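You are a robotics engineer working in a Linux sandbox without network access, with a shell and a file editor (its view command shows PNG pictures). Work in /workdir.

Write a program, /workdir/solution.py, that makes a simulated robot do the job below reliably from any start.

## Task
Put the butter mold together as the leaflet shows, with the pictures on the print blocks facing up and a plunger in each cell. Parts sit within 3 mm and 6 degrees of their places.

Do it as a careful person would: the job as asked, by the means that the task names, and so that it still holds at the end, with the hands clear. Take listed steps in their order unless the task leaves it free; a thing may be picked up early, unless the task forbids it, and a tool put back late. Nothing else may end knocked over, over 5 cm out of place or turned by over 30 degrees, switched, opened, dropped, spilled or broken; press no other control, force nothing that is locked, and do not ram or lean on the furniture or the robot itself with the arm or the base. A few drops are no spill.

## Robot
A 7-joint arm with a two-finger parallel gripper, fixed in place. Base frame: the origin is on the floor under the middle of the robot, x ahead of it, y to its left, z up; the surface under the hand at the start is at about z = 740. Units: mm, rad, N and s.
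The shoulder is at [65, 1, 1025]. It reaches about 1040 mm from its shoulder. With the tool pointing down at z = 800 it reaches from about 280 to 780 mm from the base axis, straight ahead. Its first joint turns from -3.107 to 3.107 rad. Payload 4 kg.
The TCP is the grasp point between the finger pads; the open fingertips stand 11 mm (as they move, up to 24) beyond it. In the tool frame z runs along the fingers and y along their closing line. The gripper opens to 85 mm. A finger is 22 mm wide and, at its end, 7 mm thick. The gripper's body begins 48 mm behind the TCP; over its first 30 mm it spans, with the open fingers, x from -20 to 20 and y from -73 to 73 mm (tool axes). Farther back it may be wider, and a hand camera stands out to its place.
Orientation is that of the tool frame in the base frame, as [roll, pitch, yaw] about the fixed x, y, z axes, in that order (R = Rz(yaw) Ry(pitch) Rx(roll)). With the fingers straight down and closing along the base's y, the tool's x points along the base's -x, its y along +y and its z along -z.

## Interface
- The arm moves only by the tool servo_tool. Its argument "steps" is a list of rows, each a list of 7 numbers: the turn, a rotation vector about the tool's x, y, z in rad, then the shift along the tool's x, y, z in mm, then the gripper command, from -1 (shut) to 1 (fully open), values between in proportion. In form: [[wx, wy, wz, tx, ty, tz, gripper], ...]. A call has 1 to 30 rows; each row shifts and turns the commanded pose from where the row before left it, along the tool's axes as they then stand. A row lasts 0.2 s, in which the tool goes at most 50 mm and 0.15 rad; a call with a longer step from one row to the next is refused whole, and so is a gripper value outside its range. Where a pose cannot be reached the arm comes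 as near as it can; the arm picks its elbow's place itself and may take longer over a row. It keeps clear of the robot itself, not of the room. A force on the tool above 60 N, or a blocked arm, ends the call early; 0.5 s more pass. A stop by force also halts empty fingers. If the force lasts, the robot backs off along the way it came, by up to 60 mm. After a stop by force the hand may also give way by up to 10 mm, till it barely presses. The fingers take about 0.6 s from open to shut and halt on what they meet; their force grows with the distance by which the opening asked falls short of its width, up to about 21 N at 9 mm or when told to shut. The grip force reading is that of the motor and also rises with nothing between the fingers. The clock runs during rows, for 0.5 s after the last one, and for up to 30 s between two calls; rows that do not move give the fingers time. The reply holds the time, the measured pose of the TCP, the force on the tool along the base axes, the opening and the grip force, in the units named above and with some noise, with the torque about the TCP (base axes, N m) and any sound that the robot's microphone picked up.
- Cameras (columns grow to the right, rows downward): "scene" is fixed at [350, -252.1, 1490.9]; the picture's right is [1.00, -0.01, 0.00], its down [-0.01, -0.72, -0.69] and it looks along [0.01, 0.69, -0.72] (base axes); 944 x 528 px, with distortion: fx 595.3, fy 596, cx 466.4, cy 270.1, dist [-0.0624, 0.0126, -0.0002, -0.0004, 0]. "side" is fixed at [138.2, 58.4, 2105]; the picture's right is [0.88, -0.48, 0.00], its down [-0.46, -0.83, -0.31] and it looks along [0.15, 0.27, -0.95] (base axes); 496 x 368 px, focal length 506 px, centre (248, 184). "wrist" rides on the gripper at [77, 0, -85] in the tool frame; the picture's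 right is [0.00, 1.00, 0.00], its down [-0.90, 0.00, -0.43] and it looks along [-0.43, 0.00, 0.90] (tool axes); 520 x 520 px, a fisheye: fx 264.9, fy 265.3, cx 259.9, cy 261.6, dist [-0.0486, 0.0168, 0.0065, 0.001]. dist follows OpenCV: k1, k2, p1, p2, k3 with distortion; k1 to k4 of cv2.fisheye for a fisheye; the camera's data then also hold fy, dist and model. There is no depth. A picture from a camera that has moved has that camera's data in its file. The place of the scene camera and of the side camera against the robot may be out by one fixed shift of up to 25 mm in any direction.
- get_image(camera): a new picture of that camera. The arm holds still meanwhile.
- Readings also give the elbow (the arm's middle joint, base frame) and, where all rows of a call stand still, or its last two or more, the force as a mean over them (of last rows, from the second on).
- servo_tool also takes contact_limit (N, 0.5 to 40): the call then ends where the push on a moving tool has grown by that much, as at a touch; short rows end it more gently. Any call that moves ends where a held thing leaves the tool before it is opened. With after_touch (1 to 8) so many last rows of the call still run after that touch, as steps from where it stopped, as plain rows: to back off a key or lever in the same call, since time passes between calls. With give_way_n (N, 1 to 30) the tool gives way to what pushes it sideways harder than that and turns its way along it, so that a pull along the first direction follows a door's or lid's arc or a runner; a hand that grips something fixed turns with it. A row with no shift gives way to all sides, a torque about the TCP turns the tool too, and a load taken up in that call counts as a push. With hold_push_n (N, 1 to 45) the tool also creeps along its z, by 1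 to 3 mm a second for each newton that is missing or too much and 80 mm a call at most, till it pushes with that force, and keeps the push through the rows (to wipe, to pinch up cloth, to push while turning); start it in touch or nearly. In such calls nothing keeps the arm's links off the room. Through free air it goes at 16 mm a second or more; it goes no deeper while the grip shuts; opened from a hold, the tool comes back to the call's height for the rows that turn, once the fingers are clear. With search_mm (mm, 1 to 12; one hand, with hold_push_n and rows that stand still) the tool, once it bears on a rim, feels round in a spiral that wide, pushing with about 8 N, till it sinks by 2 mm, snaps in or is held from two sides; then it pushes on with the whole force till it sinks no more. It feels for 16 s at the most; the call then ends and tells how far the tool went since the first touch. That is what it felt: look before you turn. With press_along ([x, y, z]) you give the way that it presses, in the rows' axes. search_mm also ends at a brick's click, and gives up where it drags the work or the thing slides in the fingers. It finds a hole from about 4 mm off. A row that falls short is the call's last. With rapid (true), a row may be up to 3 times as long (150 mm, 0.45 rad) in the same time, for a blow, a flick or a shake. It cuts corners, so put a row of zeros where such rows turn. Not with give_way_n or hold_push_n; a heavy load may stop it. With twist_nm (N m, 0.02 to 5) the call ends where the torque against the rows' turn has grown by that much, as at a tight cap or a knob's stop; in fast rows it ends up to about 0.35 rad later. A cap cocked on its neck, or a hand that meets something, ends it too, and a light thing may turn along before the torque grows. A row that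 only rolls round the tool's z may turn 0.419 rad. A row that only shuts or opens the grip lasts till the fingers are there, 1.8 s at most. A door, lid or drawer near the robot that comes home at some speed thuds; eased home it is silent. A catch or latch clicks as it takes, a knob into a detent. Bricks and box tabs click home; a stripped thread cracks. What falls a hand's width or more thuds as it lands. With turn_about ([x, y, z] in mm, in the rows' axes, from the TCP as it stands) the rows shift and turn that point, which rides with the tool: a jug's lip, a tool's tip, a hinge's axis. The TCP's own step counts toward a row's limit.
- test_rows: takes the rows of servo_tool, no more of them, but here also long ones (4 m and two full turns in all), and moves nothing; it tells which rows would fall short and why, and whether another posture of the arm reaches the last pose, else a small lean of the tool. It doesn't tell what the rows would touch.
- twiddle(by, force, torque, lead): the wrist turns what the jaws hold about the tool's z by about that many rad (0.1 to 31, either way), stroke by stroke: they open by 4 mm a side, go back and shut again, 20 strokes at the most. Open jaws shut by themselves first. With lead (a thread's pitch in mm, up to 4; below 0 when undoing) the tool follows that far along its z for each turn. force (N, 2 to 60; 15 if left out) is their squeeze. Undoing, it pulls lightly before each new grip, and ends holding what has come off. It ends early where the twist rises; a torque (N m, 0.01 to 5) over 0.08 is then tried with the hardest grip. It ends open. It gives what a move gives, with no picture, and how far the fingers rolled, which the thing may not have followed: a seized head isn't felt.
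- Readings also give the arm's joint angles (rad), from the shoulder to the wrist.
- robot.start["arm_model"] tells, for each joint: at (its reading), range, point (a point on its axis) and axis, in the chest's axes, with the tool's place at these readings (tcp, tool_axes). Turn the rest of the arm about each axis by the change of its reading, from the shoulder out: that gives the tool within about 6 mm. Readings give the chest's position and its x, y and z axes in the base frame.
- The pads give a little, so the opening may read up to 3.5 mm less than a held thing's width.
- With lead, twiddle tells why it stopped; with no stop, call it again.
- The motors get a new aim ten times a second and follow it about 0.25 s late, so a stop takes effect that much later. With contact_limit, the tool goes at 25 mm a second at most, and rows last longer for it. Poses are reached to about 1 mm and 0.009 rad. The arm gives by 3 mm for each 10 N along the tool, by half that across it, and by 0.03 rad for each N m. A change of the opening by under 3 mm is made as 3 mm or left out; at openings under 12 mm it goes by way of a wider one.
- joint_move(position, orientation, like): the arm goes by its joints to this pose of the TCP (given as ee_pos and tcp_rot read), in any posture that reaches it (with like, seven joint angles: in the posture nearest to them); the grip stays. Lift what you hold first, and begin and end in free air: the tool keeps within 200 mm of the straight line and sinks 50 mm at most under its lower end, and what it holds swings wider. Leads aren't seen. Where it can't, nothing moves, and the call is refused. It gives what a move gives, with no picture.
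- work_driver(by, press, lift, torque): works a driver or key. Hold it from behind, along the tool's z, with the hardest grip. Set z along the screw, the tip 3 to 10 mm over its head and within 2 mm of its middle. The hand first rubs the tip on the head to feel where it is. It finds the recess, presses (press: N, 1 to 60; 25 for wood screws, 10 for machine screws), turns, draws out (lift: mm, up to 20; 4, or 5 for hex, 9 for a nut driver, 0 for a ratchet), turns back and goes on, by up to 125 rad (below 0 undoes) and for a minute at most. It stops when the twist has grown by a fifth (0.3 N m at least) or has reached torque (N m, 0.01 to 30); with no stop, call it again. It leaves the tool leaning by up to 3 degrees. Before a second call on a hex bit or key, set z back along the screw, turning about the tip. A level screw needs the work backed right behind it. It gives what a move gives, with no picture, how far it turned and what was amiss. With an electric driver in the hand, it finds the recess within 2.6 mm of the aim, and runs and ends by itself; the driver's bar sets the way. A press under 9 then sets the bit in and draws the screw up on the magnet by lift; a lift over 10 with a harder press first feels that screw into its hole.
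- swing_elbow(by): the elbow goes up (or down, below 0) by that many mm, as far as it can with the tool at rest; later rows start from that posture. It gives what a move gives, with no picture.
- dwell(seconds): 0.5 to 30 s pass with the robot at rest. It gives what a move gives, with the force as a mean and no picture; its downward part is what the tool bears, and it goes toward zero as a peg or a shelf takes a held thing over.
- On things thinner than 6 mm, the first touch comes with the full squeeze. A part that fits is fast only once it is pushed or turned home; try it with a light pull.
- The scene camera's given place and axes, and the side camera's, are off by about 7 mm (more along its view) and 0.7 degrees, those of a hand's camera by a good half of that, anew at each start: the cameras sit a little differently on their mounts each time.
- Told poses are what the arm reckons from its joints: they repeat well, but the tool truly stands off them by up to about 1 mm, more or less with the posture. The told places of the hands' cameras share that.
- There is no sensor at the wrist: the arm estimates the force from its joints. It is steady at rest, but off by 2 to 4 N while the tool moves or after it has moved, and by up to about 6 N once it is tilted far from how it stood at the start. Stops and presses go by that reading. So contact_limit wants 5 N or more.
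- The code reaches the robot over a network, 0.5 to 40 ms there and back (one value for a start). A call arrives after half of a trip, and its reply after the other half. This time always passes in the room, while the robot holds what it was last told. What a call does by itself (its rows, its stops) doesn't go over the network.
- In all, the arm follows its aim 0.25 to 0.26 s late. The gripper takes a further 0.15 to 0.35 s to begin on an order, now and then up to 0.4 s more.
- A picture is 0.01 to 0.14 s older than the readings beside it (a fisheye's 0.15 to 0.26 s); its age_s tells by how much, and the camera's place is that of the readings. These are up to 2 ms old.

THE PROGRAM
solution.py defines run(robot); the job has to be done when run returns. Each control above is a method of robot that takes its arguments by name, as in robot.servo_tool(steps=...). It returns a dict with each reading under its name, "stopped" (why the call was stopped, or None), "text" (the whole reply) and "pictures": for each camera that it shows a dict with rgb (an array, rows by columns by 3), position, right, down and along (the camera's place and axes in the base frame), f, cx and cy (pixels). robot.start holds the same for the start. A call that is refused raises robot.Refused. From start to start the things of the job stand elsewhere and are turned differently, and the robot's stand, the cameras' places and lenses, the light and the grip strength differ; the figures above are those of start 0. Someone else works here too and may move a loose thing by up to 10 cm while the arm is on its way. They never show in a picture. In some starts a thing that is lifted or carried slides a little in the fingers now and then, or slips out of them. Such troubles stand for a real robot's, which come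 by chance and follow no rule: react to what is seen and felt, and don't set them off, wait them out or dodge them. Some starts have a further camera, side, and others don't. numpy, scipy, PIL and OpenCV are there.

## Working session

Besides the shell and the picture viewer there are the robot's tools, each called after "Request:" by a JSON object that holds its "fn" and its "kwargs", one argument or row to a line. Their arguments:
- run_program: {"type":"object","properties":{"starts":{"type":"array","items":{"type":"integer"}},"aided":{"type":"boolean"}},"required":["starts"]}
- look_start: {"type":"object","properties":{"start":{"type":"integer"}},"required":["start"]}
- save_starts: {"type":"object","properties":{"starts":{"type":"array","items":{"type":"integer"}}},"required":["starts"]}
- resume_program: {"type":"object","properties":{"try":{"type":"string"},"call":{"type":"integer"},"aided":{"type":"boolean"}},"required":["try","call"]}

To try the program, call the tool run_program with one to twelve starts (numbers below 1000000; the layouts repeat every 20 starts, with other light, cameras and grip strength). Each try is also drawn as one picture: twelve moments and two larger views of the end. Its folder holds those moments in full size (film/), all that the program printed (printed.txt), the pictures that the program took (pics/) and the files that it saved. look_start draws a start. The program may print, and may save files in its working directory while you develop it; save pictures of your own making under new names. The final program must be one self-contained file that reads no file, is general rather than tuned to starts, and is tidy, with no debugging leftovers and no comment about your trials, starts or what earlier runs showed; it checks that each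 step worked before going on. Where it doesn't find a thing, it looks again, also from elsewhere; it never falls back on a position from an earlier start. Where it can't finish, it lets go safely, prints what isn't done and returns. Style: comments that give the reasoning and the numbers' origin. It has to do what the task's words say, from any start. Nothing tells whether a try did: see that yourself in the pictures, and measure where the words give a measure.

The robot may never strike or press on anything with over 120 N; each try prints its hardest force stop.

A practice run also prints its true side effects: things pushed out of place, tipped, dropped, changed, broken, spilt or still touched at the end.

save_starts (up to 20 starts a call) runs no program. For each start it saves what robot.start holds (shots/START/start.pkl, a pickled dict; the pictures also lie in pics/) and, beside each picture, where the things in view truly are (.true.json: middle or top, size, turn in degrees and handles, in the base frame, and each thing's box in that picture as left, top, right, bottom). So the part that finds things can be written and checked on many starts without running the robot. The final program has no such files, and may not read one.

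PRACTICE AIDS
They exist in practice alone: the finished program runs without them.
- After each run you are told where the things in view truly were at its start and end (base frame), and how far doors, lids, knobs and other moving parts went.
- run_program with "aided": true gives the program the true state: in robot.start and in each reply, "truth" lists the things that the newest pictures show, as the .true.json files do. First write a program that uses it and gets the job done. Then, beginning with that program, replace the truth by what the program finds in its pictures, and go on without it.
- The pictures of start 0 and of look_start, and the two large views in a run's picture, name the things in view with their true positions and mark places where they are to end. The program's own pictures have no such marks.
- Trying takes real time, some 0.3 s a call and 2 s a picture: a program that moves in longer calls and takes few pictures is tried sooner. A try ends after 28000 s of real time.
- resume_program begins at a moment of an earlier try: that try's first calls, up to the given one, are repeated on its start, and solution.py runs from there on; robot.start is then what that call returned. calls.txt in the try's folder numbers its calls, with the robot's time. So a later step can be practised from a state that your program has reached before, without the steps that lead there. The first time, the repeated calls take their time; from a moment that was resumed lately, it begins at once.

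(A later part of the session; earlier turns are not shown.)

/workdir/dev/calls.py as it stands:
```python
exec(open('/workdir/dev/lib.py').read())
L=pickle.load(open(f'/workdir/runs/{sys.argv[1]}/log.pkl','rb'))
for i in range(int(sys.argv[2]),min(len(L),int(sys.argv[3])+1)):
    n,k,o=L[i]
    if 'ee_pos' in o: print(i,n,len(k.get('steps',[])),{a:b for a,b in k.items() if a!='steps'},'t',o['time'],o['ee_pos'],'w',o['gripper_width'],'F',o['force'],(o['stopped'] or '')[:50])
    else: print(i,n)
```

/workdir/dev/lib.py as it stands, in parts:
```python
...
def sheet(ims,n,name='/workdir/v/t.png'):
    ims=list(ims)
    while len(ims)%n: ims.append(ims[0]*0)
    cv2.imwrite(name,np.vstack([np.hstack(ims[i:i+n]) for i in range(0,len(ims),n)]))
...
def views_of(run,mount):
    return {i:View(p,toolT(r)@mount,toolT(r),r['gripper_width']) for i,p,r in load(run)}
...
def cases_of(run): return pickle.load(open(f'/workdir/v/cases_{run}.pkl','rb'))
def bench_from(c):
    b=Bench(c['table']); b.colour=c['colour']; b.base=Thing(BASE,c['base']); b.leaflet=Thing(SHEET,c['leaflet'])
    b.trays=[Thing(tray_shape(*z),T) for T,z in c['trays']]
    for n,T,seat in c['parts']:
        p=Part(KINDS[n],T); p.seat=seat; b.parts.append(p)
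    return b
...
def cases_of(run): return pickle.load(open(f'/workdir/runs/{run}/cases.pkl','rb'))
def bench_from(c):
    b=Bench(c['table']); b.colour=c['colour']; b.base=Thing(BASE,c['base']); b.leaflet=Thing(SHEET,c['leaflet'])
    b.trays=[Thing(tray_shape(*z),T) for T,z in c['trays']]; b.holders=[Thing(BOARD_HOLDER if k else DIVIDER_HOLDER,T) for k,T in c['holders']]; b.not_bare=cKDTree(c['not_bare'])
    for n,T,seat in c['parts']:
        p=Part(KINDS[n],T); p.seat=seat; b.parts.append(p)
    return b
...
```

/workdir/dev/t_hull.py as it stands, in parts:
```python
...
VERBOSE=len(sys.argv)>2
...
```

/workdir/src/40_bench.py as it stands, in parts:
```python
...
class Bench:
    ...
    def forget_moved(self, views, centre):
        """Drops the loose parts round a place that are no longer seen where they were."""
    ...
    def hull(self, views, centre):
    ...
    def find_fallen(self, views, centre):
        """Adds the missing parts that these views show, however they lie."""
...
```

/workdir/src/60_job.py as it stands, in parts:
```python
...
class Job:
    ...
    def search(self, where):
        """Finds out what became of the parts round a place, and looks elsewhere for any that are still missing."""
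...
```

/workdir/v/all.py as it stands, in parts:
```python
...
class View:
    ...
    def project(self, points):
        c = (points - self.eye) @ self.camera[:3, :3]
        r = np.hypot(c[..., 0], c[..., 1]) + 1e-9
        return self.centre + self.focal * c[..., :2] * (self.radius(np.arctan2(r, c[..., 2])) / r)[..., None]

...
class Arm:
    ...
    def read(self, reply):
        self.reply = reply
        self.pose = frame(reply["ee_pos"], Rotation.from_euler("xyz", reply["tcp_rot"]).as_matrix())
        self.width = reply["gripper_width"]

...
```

Request:
{"fn": "run_program", "kwargs": {
  "starts": [79,80,81,84]
}}

```text
start 79: the program ran to its end; ended at 1045 s after 569 calls; force stops 0; side effects: none; picture: runs/034_start79/film.png
truly, at the start (base frame, mm): marble mold base middle [398.0, 333.0, 752.0], turned -124.0 degrees; print block middle [450.0, 158.0, 754.0], turned -50.0 degrees; print block middle [504.0, 204.0, 754.0], turned -50.0 degrees; print block middle [557.0, 249.0, 754.0], turned -50.0 degrees; print block middle [618.0, 299.0, 754.0], turned -87.0 degrees; grooved side board middle [71.0, 669.0, 775.0], turned 38.0 degrees; grooved side board middle [108.0, 622.0, 775.0], turned 38.0 degrees; mold divider middle [72.0, 491.0, 777.0], turned 38.0 degrees; mold divider middle [115.0, 525.0, 777.0], turned 38.0 degrees; mold divider middle [158.0, 559.0, 777.0], turned 38.0 degrees; mold divider middle [201.0, 594.0, 777.0], turned 38.0 degrees; mold divider middle [244.0, 628.0, 777.0], turned 38.0 degrees; mold clamp middle [578.0, 70.0, 771.0], turned -50.0 degrees; mold clamp middle [694.0, 123.0, 769.0], turned 3.0 degrees; butter plunger middle [501.0, 99.0, 780.0], turned -50.0 degrees; butter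 plunger middle [554.0, 144.0, 780.0], turned -50.0 degrees
truly, at the end (base frame, mm): marble mold base middle [398.0, 333.0, 752.0], turned -124.0 degrees; print block middle [413.0, 356.0, 769.0], turned -34.0 degrees; print block middle [383.0, 311.0, 769.0], turned -34.0 degrees; print block middle [353.0, 266.0, 769.0], turned -34.0 degrees; print block middle [443.0, 401.0, 769.0], turned -34.0 degrees; grooved side board middle [374.0, 349.0, 785.0], turned -124.0 degrees; grooved side board middle [421.0, 317.0, 785.0], turned 56.0 degrees; mold divider middle [337.0, 244.0, 797.0], turned 56.0 degrees; mold divider middle [367.0, 288.0, 797.0], turned 56.0 degrees; mold divider middle [397.0, 333.0, 797.0], turned 56.0 degrees; mold divider middle [427.0, 378.0, 797.0], turned 56.0 degrees; mold divider middle [458.0, 423.0, 797.0], turned 56.0 degrees; mold clamp middle [324.0, 224.0, 815.0], turned 56.0 degrees; mold clamp middle [470.0, 441.0, 815.0], turned 56.0 degrees; butter plunger middle [413.0, 355.0, 815.0], turned -34.0 degrees; butter plunger middle [443.0, 400.0, 815.0], turned 146.0 degrees
INJECT at row 7
Hitch: a divider slipped out
INJECT at row 9
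Hitch: a clamp slipped out
INJECT at row 8
Hitch: a plunger slipped out

start 80: the program ran to its end; ended at 989 s after 430 calls; force stops 0; side effects: none; picture: runs/034_start80/film.png
truly, at the start (base frame, mm): marble mold base middle [281.0, 454.0, 752.0], turned 1.0 degrees; print block middle [360.0, 209.0, 754.0], turned -42.0 degrees; print block middle [408.0, 261.0, 754.0], turned -42.0 degrees; print block middle [455.0, 312.0, 754.0], turned -42.0 degrees; print block middle [674.0, 396.0, 750.0], turned 118.0 degrees; grooved side board middle [-9.0, 739.0, 775.0], turned 45.0 degrees; grooved side board middle [33.0, 697.0, 775.0], turned 45.0 degrees; mold divider middle [13.0, 562.0, 777.0], turned 45.0 degrees; mold divider middle [52.0, 601.0, 777.0], turned 45.0 degrees; mold divider middle [90.0, 640.0, 777.0], turned 45.0 degrees; mold divider middle [129.0, 680.0, 777.0], turned 45.0 degrees; mold divider middle [168.0, 719.0, 777.0], turned 45.0 degrees; mold clamp middle [655.0, 303.0, 767.0], turned -134.0 degrees; mold clamp middle [568.0, 228.0, 771.0], turned 164.0 degrees; butter plunger middle [418.0, 156.0, 780.0], turned -42.0 degrees; butter plunger middle [471.0, 235.0, 780.0], turned -155.0 degrees
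truly, at the end (base frame, mm): marble mold base middle [281.0, 454.0, 752.0], turned 1.0 degrees; print block middle [362.0, 456.0, 769.0], turned 1.0 degrees; print block middle [201.0, 452.0, 769.0], turned 1.0 degrees; print block middle [255.0, 453.0, 769.0], turned 1.0 degrees; print block middle [309.0, 455.0, 769.0], turned 91.0 degrees; grooved side board middle [280.0, 482.0, 785.0], turned -179.0 degrees; grooved side board middle [281.0, 426.0, 785.0], turned 1.0 degrees; mold divider middle [54.0, 557.0, 760.0], turned 100.0 degrees; mold divider middle [87.0, 604.0, 763.0], turned 100.0 degrees; mold divider middle [120.0, 645.0, 770.0], turned 69.0 degrees; mold divider middle [133.0, 682.0, 777.0], turned 45.0 degrees; mold divider middle [388.0, 457.0, 797.0], turned 1.0 degrees; mold clamp middle [655.0, 303.0, 767.0], turned -134.0 degrees; mold clamp middle [568.0, 228.0, 771.0], turned 164.0 degrees; butter plunger middle [418.0, 156.0, 780.0], turned -42.0 degrees; butter plunger middle [471.0, 235.0, 780.0], turned -155.0 degrees
INJECT at row 8
Hitch: a block slipped out
Hitch: a divider is not where it was
Not done: a divider was not found. Not in place: 4 of the dividers, 2 of the clamps, 4 of the plungers.

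start 81: the program ran to its end; ended at 1013 s after 536 calls; force stops 0; side effects: none; picture: runs/034_start81/film.png
truly, at the start (base frame, mm): marble mold base middle [437.0, 477.0, 752.0], turned -51.0 degrees; print block middle [479.0, 175.0, 754.0], turned -45.0 degrees; print block middle [529.0, 225.0, 754.0], turned -45.0 degrees; print block middle [578.0, 274.0, 754.0], turned -45.0 degrees; print block middle [710.0, 370.0, 750.0], turned 68.0 degrees; grooved side board middle [99.0, 715.0, 775.0], turned 41.0 degrees; grooved side board middle [138.0, 670.0, 775.0], turned 41.0 degrees; mold divider middle [107.0, 537.0, 777.0], turned 41.0 degrees; mold divider middle [149.0, 573.0, 777.0], turned 41.0 degrees; mold divider middle [191.0, 609.0, 777.0], turned 41.0 degrees; mold divider middle [232.0, 645.0, 777.0], turned 41.0 degrees; mold divider middle [274.0, 681.0, 777.0], turned 41.0 degrees; mold clamp middle [585.0, 103.0, 771.0], turned 132.0 degrees; mold clamp middle [706.0, 189.0, 771.0], turned -45.0 degrees; butter plunger middle [535.0, 120.0, 780.0], turned -45.0 degrees; butter plunger middle [584.0, 170.0, 780.0], turned -45.0 degrees
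truly, at the end (base frame, mm): marble mold base middle [437.0, 477.0, 752.0], turned -51.0 degrees; print block middle [386.0, 540.0, 769.0], turned -51.0 degrees; print block middle [454.0, 456.0, 769.0], turned -51.0 degrees; print block middle [489.0, 414.0, 769.0], turned -51.0 degrees; print block middle [420.0, 498.0, 769.0], turned 39.0 degrees; grooved side board middle [459.0, 495.0, 785.0], turned 129.0 degrees; grooved side board middle [415.0, 460.0, 785.0], turned -51.0 degrees; mold divider middle [471.0, 435.0, 797.0], turned -51.0 degrees; mold divider middle [505.0, 393.0, 797.0], turned -51.0 degrees; mold divider middle [437.0, 477.0, 797.0], turned -51.0 degrees; mold divider middle [403.0, 519.0, 797.0], turned -51.0 degrees; mold divider middle [369.0, 561.0, 797.0], turned -51.0 degrees; mold clamp middle [354.0, 579.0, 815.0], turned 129.0 degrees; mold clamp middle [519.0, 375.0, 815.0], turned -51.0 degrees; butter plunger middle [387.0, 541.0, 815.0], turned 39.0 degrees; butter plunger middle [421.0, 498.0, 815.0], turned -51.0 degrees
INJECT at row 9
Hitch: a block slipped out
INJECT at row 4
Hitch: a divider slipped out
INJECT at row 4
Hitch: a plunger slipped out

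start 84: the program ran to its end; ended at 943 s after 504 calls; force stops 0; side effects: none; picture: runs/034_start84/film.png
truly, at the start (base frame, mm): marble mold base middle [561.0, -32.0, 752.0], turned -90.0 degrees; print block middle [363.0, -265.0, 754.0], turned -90.0 degrees; print block middle [433.0, -265.0, 754.0], turned -90.0 degrees; print block middle [503.0, -265.0, 754.0], turned -90.0 degrees; print block middle [651.0, -264.0, 750.0], turned -154.0 degrees; grooved side board middle [466.0, 376.0, 775.0], turned 4.0 degrees; grooved side board middle [470.0, 316.0, 775.0], turned 4.0 degrees; mold divider middle [366.0, 229.0, 777.0], turned 4.0 degrees; mold divider middle [421.0, 233.0, 777.0], turned 4.0 degrees; mold divider middle [475.0, 236.0, 777.0], turned 4.0 degrees; mold divider middle [530.0, 240.0, 777.0], turned 4.0 degrees; mold divider middle [585.0, 243.0, 777.0], turned 4.0 degrees; mold clamp middle [369.0, -401.0, 771.0], turned 71.0 degrees; mold clamp middle [588.0, -449.0, 769.0], turned 82.0 degrees; butter plunger middle [363.0, -343.0, 780.0], turned -90.0 degrees; butter plunger middle [467.0, -430.0, 780.0], turned -27.0 degrees
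truly, at the end (base frame, mm): marble mold base middle [561.0, -32.0, 752.0], turned -90.0 degrees; print block middle [561.0, -5.0, 769.0], turned 0.0 degrees; print block middle [561.0, -59.0, 769.0], turned -90.0 degrees; print block middle [562.0, -113.0, 769.0], turned -90.0 degrees; print block middle [561.0, 49.0, 769.0], turned -89.0 degrees; grooved side board middle [533.0, -32.0, 785.0], turned -90.0 degrees; grooved side board middle [589.0, -32.0, 785.0], turned 90.0 degrees; mold divider middle [561.0, 22.0, 797.0], turned -90.0 degrees; mold divider middle [562.0, -140.0, 797.0], turned -90.0 degrees; mold divider middle [561.0, -86.0, 797.0], turned -90.0 degrees; mold divider middle [561.0, -32.0, 797.0], turned 90.0 degrees; mold divider middle [561.0, 76.0, 797.0], turned -90.0 degrees; mold clamp middle [562.0, -163.0, 815.0], turned 90.0 degrees; mold clamp middle [560.0, 99.0, 815.0], turned 90.0 degrees; butter plunger middle [560.0, 49.0, 815.0], turned 1.0 degrees; butter plunger middle [562.0, -114.0, 815.0], turned 1.0 degrees
INJECT at row 8
Hitch: a divider slipped out
```

```bash
cd /workdir && grep -n -A60 "^divider to" runs/034_start80/dbg.txt | grep -v "   board\|   base" | cut -c1-170 | head -70; ls runs/034_start80/
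```

```text
78:divider to 4 lean 0.0 t 379.9 call 203 width 10 cost 0.0 end lean 0.0
79-   refit [ 0.6 -1.8  0.   0.  -0.  21.8] 0.44
80-Hitch: a divider is not where it was
81-   at [ 13.4 563.  776.4] call 206
85-   forget divider [ 13.4 563.  743.3] 121 1029
86-   forget divider [ 52.2 601.9 743.3] 116 1003
87-   forget divider [ 90.8 640.7 743.1] 151 903
88-   forget divider [130.4 679.9 743.3] 284 910
89-   missing [0, 0, 4, 0, 0] call 222
93-   missing [0, 0, 4, 0, 0] call 236
97-   missing [0, 0, 4, 0, 0] call 250
101-   missing [0, 0, 4, 0, 0] call 264
105-   missing [0, 0, 4, 0, 0] call 279
109-   missing [0, 0, 4, 0, 0] call 293
113-   missing [0, 0, 4, 0, 0] call 308
114:divider to 4 lean 0.15 t 660.3 call 308 width 10 cost 0.0 end lean 0.15
115-   refit [-0.3 -1.7  0.   0.   0.   0.3] 0.76
116-   refit [-0.   1.6  0.  -0.  -0.  -3.3] 0.81
117-   offset [-0.5 -0.1 -0.3  0.6  4.  -2.3] width 10.0 35.7 [-1.3, 0.1, -0.5]
118-   in hand [ 0.  -0.2 -4.4  0.3 -0.4 -0.9] 0.89 width 10.0
122-   after  [ 0.   0.  -0.1 -5.6 -0.3 -1. ] stopped in row [-0.1 -0.2  0.7]
126-   missing [0, 0, 4, 0, 0] call 341
130-   missing [0, 0, 4, 0, 0] call 355
134-   missing [0, 0, 4, 0, 0] call 369
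138-   missing [0, 0, 4, 0, 0] call 384
142-   missing [0, 0, 4, 0, 0] call 398
146-   missing [0, 0, 4, 0, 0] call 413
150-   missing [0, 0, 4, 0, 0] call 428
151-Not done: a divider was not found. Not in place: 4 of the dividers, 2 of the clamps, 4 of the plungers.
calls.txt
cases.pkl
dbg.txt
film
film.png
log.pkl
pics
printed.txt
solution.py
states.pkl
time.txt
```

View /workdir/runs/034_start80/film.png

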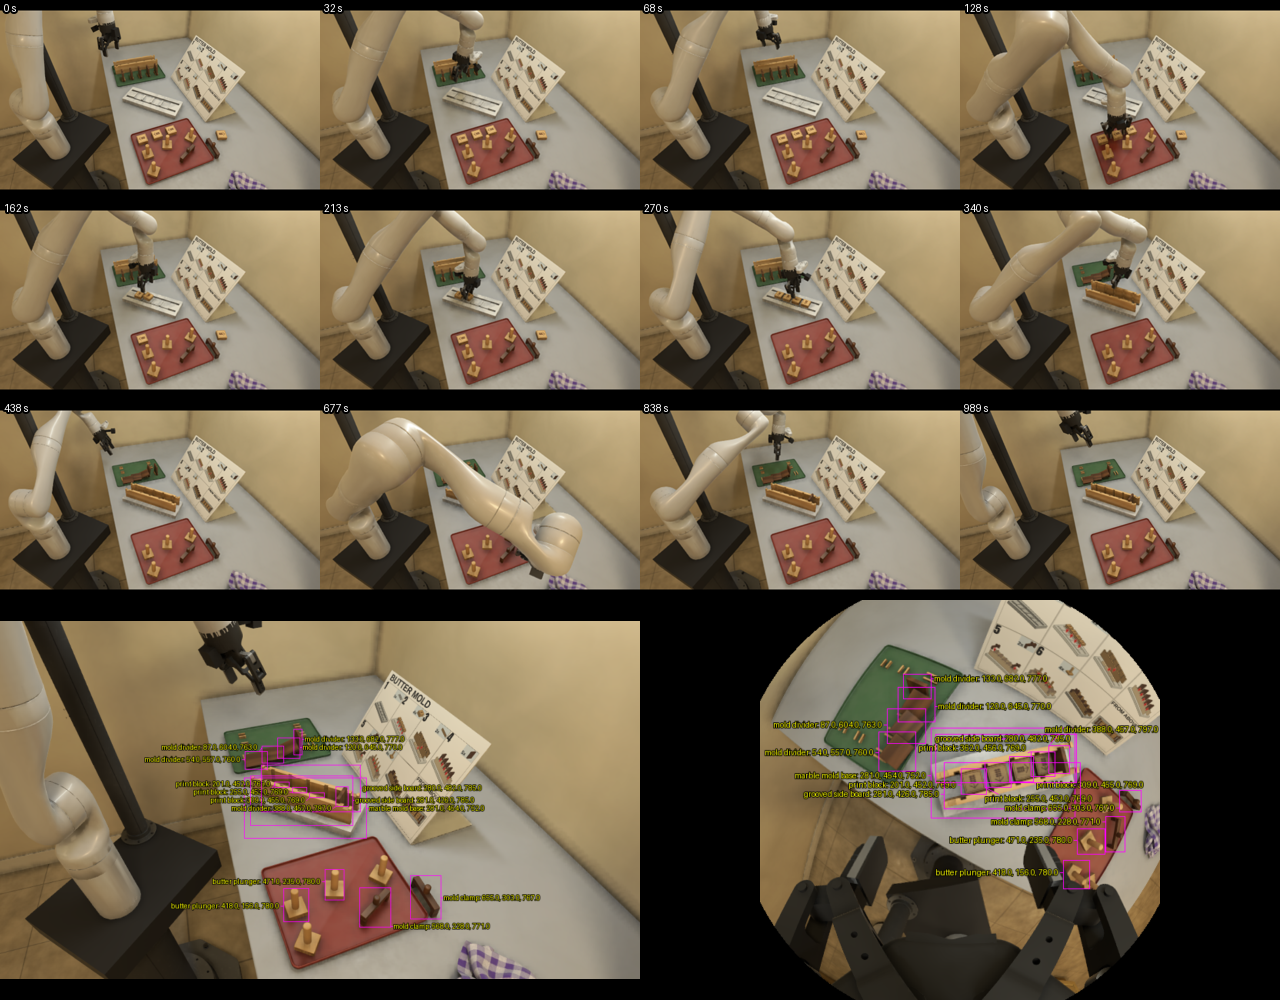

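```bash
cd /workdir && export OMP_NUM_THREADS=1 OPENBLAS_NUM_THREADS=1 && sed -n 46,70p runs/034_start80/dbg.txt | cut -c1-150; python3 dev/calls.py 034_start80 146 186 | cut -c1-190
```

```text
board to 0 lean 0.0 t 284.8 call 143 width 12 cost 0.0 end lean 0.0
   refit [-0.5 -0.9  0.   0.   0.   2.2] 0.97
   refit [ 0.  -0.  -0.   0.   0.  -0.2] 0.97
   offset [-0.5  0.4  0.6 -3.6 -2.   6.1] width 12.0 35.3 [0.0, 0.0, 0.0]
   in hand [-0.1 -0.2 -0.  -0.3  0.2  0.3] 0.9 width 12.0
   base [-0.2 -0.  -0.  -0.   0.  -0.7] 1.0 [189. 189.]
   passed [-0.2 -0.3 13.1  0.1 -1.8 -4.6]  [ 0.4  1.7 -1.8]
   hook -1 [ 1.8  0.3 -2.2] [-15.3, -15.3]
   after  [0.5 0.5 0.3 1.3 0.2 0.4] stopped in row [0.1 1.  0. ]
board to 1 lean 0.3 t 317.2 call 164 width 12 cost 0.0 end lean 0.3
   refit [-0.4  0.3 -0.   0.  -0.   0.3] 0.95
   refit [ 0.  -0.   0.   0.  -0.  -0.3] 0.94
   offset [-0.5  0.3 -0.3 -0.6 -0.  -0.7] width 12.0 35.9 [-0.7, 1.2, -0.1]
   in hand [  0.    0.  -10.3  -0.1   0.1   0.5] 0.55 width 12.0
   base [ 0.1 -0.2 -0.  -0.  -0.  -1. ] 0.97 [67. 69.]
   board [-0.5  0.3  0.  -0.  -0.  -1.4] 0.98 [277. 283.]
   after  [-0.6 -0.8 20.8 -5.5  0.1 -1.5] stopped in row [-1.  -0.8  0.9]
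   in hand [ -0.1  -0.2 -11.    0.6   0.6   0.8] 0.96 width 12.0
   base [ 0.2 -0.  -0.  -0.  -0.  -0.5] 0.97 [68. 70.]
   board [-0.2  0.   0.  -0.   0.   0.3] 0.91 [269. 292.]
   passed [ 0.3 -0.6 13.7 -4.9 -1.4 -0.2]  [-2.1 -1.4 -1.2]
   hook 1 [-1.4  0.2 -1.1] [-25.0, -25.0]
   after  [ 0.3 -0.4  0.  -1.  -3.4 -0.1]  [-1.5 -0.9  6.4]
   base [-0.1  0.1  0.  -0.   0.   0.9] 0.96 [441. 461.]
   board [ 0.1  0.   0.  -0.  -0.   1.7] 0.88 [1417. 1567.]
146 servo_tool 4 {} t 293.9 [34.4, 698.5, 821.7] w 23.7 F [-1.6, 0.3, 0.0] 
147 servo_tool 8 {'contact_limit': 8} t 296.0 [34.8, 697.1, 801.2] w 23.7 F [0.0, -0.4, -0.2] 
148 get_image
149 servo_tool 1 {} t 297.3 [34.6, 697.3, 801.4] w 12.0 F [0.0, 0.0, 0.0] 
150 servo_tool 4 {} t 298.7 [34.9, 697.6, 821.4] w 12.0 F [-0.7, 1.8, -2.2] 
151 servo_tool 17 {} t 302.8 [282.6, 425.9, 867.4] w 12.0 F [-0.9, 0.4, -0.7] 
152 get_image
153 servo_tool 3 {} t 304.0 [282.7, 425.9, 845.6] w 12.0 F [-0.7, 0.9, -1.1] 
154 get_image
155 servo_tool 3 {} t 305.6 [283.1, 422.2, 838.6] w 12.0 F [-1.2, 1.5, -0.5] 
156 servo_tool 6 {'contact_limit': 8} t 307.4 [282.8, 422.1, 824.3] w 12.0 F [0.4, 1.7, -1.8] 
157 servo_tool 3 {} t 308.5 [282.9, 426.3, 829.6] w 12.0 F [-1.1, 0.2, -1.0] 
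158 servo_tool 4 {'contact_limit': 8} t 309.9 [282.7, 426.3, 820.3] w 12.0 F [-1.6, 0.5, -1.6] 
159 servo_tool 4 {} t 311.2 [282.5, 426.0, 817.3] w 12.0 F [1.8, 0.3, -2.2] 
160 servo_tool 3 {} t 312.3 [282.5, 426.0, 817.3] w 12.0 F [1.7, 0.3, -2.3] 
161 servo_tool 5 {'contact_limit': 8} t 314.0 [282.7, 426.8, 811.5] w 12.0 F [0.1, 1.0, 0.0] stopped in row 5: the force on the tool changed by
162 servo_tool 1 {} t 315.5 [282.7, 426.8, 811.5] w 19.2 F [-0.7, 0.9, -0.4] 
163 servo_tool 6 {} t 317.2 [282.5, 426.4, 867.8] w 19.2 F [-0.4, 0.3, -0.1] 
164 swing_elbow 0 {'by': 300} t 318.7 [282.7, 426.3, 867.7] w 19.2 F [-0.1, 0.9, -0.7] 
165 servo_tool 16 {} t 322.5 [-22.0, 724.7, 859.8] w 19.2 F [0.2, 0.9, 0.2] 
166 servo_tool 1 {} t 323.6 [-22.0, 724.6, 859.9] w 24.4 F [0.2, 1.0, 0.1] 
167 get_image
168 servo_tool 4 {} t 325.1 [-14.3, 733.2, 823.5] w 24.4 F [-0.9, 0.5, 0.2] 
169 servo_tool 8 {'contact_limit': 8} t 327.2 [-10.4, 737.4, 804.2] w 24.4 F [-0.4, 1.0, -0.4] 
170 get_image
171 servo_tool 1 {} t 328.5 [-10.5, 737.5, 804.4] w 12.0 F [-0.7, 1.2, -0.1] 
172 servo_tool 4 {} t 329.9 [-10.4, 737.2, 825.4] w 12.0 F [-0.7, -0.2, 1.1] 
173 servo_tool 30 {} t 336.7 [284.2, 482.7, 869.6] w 12.0 F [-2.0, 0.1, -0.9] 
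174 servo_tool 1 {} t 337.4 [284.1, 482.8, 869.9] w 12.0 F [-2.0, 0.1, -0.9] 
175 get_image
176 servo_tool 3 {} t 338.6 [284.4, 482.4, 848.9] w 12.0 F [-2.9, 0.3, -0.4] 
177 get_image
178 servo_tool 3 {} t 340.2 [284.5, 486.5, 851.7] w 12.0 F [-2.8, 0.1, -0.7] 
179 servo_tool 6 {'contact_limit': 8} t 341.8 [284.3, 486.5, 845.3] w 12.0 F [-1.0, -0.8, 0.9] stopped in row 5: the force on the tool changed by
180 servo_tool 4 {} t 343.1 [284.2, 482.2, 880.9] w 12.0 F [-2.3, 0.3, -1.2] 
181 get_image
182 servo_tool 3 {} t 344.3 [284.3, 482.5, 859.5] w 12.0 F [-0.1, 1.0, -1.1] 
183 get_image
184 servo_tool 3 {} t 346.0 [284.6, 486.2, 863.5] w 12.0 F [-0.9, -0.1, -1.2] 
185 servo_tool 6 {'contact_limit': 8} t 347.7 [283.6, 486.0, 849.2] w 12.0 F [-2.1, -1.4, -1.2] 
186 servo_tool 3 {} t 348.9 [283.3, 482.7, 854.8] w 12.0 F [-1.9, -0.2, -1.9] 
```

```bash
cd /workdir && export OMP_NUM_THREADS=1 OPENBLAS_NUM_THREADS=1 && cat > /tmp/v.py <<'EOF'
exec(open('/workdir/dev/lib.py').read())
run=sys.argv[1]; c=cases_of(run)[int(sys.argv[2])]; V=views_of(run,c['mount']); ims=[]
for i in c['views']:
    v=V[i]; p=v.project(np.array(eval(sys.argv[3]),float))
    im=cv2.getRectSubPix(v.rgb[:,:,::-1].copy(),(200,200),tuple(map(float,p))); ims.append(cv2.resize(im,None,fx=2,fy=2,interpolation=cv2.INTER_CUBIC))
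sheet(ims,4)
EOF
python3 /tmp/v.py 034_start80 1 "[95,620,760]"
```

```text
(no output)
```

View /workdir/v/t.png

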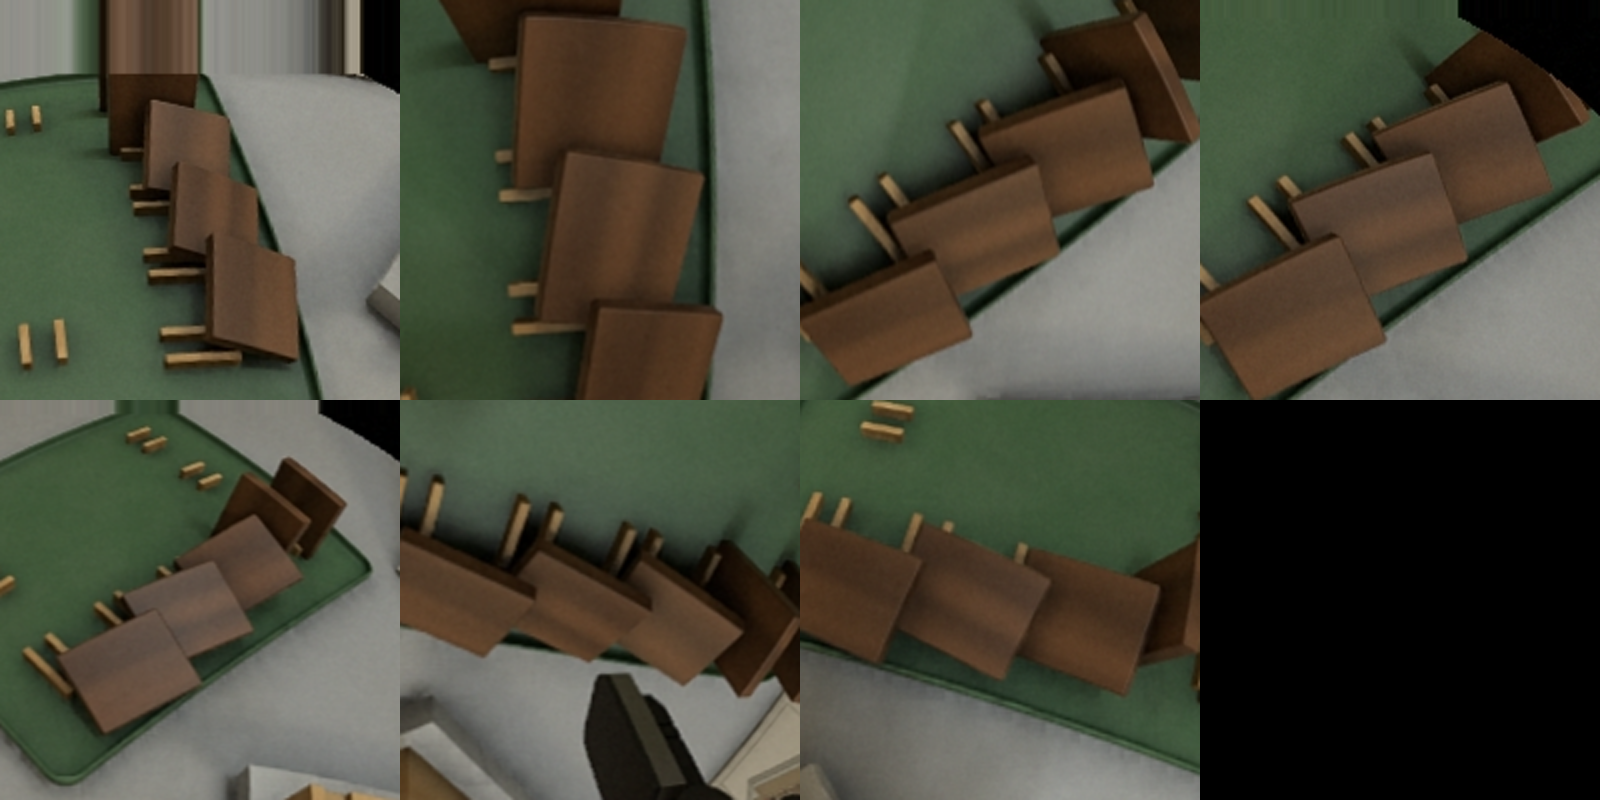

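```bash
cd /workdir && export OMP_NUM_THREADS=1 OPENBLAS_NUM_THREADS=1 && cat dev/t_hull.py; cat > /tmp/h.py <<'EOF'
exec(open('/workdir/dev/lib.py').read())
import time
run=sys.argv[1]; c=cases_of(run)[int(sys.argv[2])]; V=views_of(run,c['mount']); views=[V[i] for i in c['views']]
b=bench_from(c); b.forget_moved(views,c['centre']); VERBOSE=True; t=time.time()
h=b.hull(views,c['centre']); print([(len(l),l.mean(0),np.ptp(l,axis=0)) for l in h.lumps])
b.find_fallen(views,c['centre']); print(time.time()-t)
EOF
python3 /tmp/h.py 034_start80 1
```

```text
exec(open('/workdir/dev/lib.py').read())
import time
VERBOSE=len(sys.argv)>2
ims=[]
r=RUNS015[int(sys.argv[1])]; C=cases_of(r); V=views_of(r,C[0]['mount'])
# a bench that is carried on from case to case, without what the run's own finder added
added=[]; prev=None; kept=[]
for n,c in enumerate(C[:8]):
    b=bench_from(c); views=[V[i] for i in c['views']]
    if prev is None: first=[p for p in c['parts'] if b.leaflet and Thing(KINDS[p[0]].shape,p[1]).gap(b.obstacles()[-1])>0]
    b.parts=[p for p in b.parts if any(np.linalg.norm((p.T-q[1])[:3,3])<3 and q[0]==p.kind.name for q in first)]
    for p in kept:
        if b.missing(p.kind)>0: b.parts.append(p)
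    prev=c; t=time.time(); print('case',n,[b.missing(k) for k in STEPS])
    b.forget_moved(views,c['centre']); before=list(b.parts); b.find_fallen(views,c['centre']); new=[p for p in b.parts if p not in before]; kept=[p for p in kept if p in b.parts]+new
    print('   left',[b.missing(k) for k in STEPS],round(time.time()-t))
    for v in (views[3],views[0]):
        im=draw(v,[(p.shape,p.T) for p in new],[p for p in b.screens() if p not in new],k=2) if new else cv2.resize(v.rgb[:,:,::-1],None,fx=2,fy=2)
        q=v.project(np.r_[c['centre'][:2],760] if not new else apply(new[0].T,new[0].shape.bounds[0].mean(0)))*2
        ims.append(cv2.getRectSubPix(im,(400,400),tuple(q)))
sheet(ims,4,f'/workdir/v/h{sys.argv[1]}.png')
   forget divider [ 13.43 563.02 743.28] 121 1029
   forget divider [ 52.22 601.86 743.28] 116 1003
   forget divider [ 90.82 640.65 743.07] 151 903
   forget divider [130.36 679.9  743.28] 284 910
[(17695, array([ 98.21, 620.63, 773.91]), array([159., 192.,  90.])), (8, array([ 58.93, 596.52, 744.78]), array([3., 3., 3.]))]
      cand divider [ 59.3  592.85 775.35] [ 0.01  0.99 -0.13] (173, 977) 0.17 -3.5
      cand divider [108.2  640.15 744.63] [-0.11  0.07  0.99] (128, 1061) 0.12 -4.2
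      cand divider [ 59.15 594.03 771.07] [0.09 0.99 0.05] (195, 987) 0.19 -3.8
      cand divider [142.56 671.67 768.6 ] [-0.71 -0.7  -0.08] (165, 1011) 0.16 -1.8
      cand divider [111.41 637.78 746.34] [-0.12  0.13  0.99] (129, 1081) 0.12 -3.7
      cand divider [144.   686.76 789.71] [ 0.29  0.88 -0.38] (164, 910) 0.17 -2.4
      cand divider [172.06 453.87 781.44] [-0.    0.02  1.  ] (125, 374) 0.3 -1.7
      cand divider [226.9  454.4  777.78] [ 0.04 -0.02  1.  ] (73, 181) 0.33 -2.5
      cand divider [281.41 455.19 787.82] [0.02 0.02 1.  ] (91, 150) 0.48 -1.0
      cand divider [336.89 456.28 774.18] [-0.06  0.    1.  ] (22, 38) 0.28 -3.7
      cand divider [388.72 456.3  779.44] [0.01 0.03 1.  ] (20, 26) 0.3 -1.4
23.658294200897217
```

```bash
cd /workdir && python3 - <<'EOF'
import glob,re,numpy as np
for f in sorted(glob.glob('runs/0*/dbg.txt')):
    if not re.search('runs/0(16|24|32|33|34)',f): continue
    kind=None; out=[]
    for l in open(f):
        m=re.match(r'(\w+) to ',l)
        if m: kind=m[1]
        m=re.match(r'\s+in hand \[(.*)\] ([\d.]+)',l)
        if m:
            v=np.array(m[1].split(),float)
            if abs(v[2])>1.5 or abs(v[0])>1.5 or abs(v[4])>25: out.append(f"{kind} x{v[0]} z{v[2]} r{v[4]:.0f} a{m[2]}")
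        if 'slipped' in l: out.append(kind+' OUT')
    print(f[5:-8],'; '.join(out))
EOF
```

```text
016_start25 
016_start26 clamp x-0.2 z-3.5 r1 a0.69; clamp x0.2 z-1.7 r-1 a0.7
016_start38 clamp x-0.0 z-0.8 r97 a0.71
016_start40 clamp x0.5 z0.2 r119 a0.8
024_start41 
024_start44 block OUT; divider x3.3 z-9.6 r-53 a0.87; divider x-2.5 z-2.1 r163 a0.9
024_start45 divider x0.1 z-2.5 r0 a0.91; plunger x0.1 z-5.8 r-1 a0.89
024_start46 board x0.7 z0.3 r42 a0.94; board x0.5 z0.1 r38 a0.87; board x0.6 z-0.0 r40 a0.91; clamp x0.2 z0.8 r30 a0.62; clamp x0.9 z-0.8 r101 a0.72
024_start47 board x-0.5 z0.5 r-30 a0.95; board x-0.4 z0.0 r-26 a0.98
024_start54 block OUT; plunger OUT
032_start62 
032_start63 
032_start68 
032_start69 
032_start70 block x-0.8 z-0.2 r-34 a1.0; divider x0.0 z-6.7 r-0 a0.63; clamp x0.0 z-4.6 r0 a0.83
032_start71 board x0.0 z-4.3 r-0 a0.92; board x-0.0 z-6.1 r-0 a0.95
033_start62 clamp x-1.2 z-2.5 r5 a0.72
033_start72 
033_start73 divider x-0.0 z-7.4 r0 a0.83; divider x-0.0 z-6.4 r0 a0.53
033_start75 board OUT; divider x0.0 z-3.9 r-0 a0.73
033_start76 clamp x0.7 z1.3 r74 a0.68
033_start77 block x-0.0 z-4.1 r-1 a1.0
034_start79 block x0.3 z-4.8 r1 a1.0; block x-0.1 z-10.1 r-109 a1.0; board x-0.1 z-3.7 r0 a0.98; divider OUT; divider x-0.0 z-4.5 r-0 a0.87; clamp OUT; plunger OUT
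034_start80 block OUT; block x0.1 z-3.6 r0 a0.77; board x0.0 z-10.3 r0 a0.55; board x-0.1 z-11.0 r1 a0.96; divider x0.0 z-4.4 r-0 a0.89
034_start81 block OUT; divider OUT; plunger OUT
034_start84 block x-0.0 z-5.1 r-0 a0.97; divider OUT; plunger x0.0 z-9.3 r-0 a0.77
```

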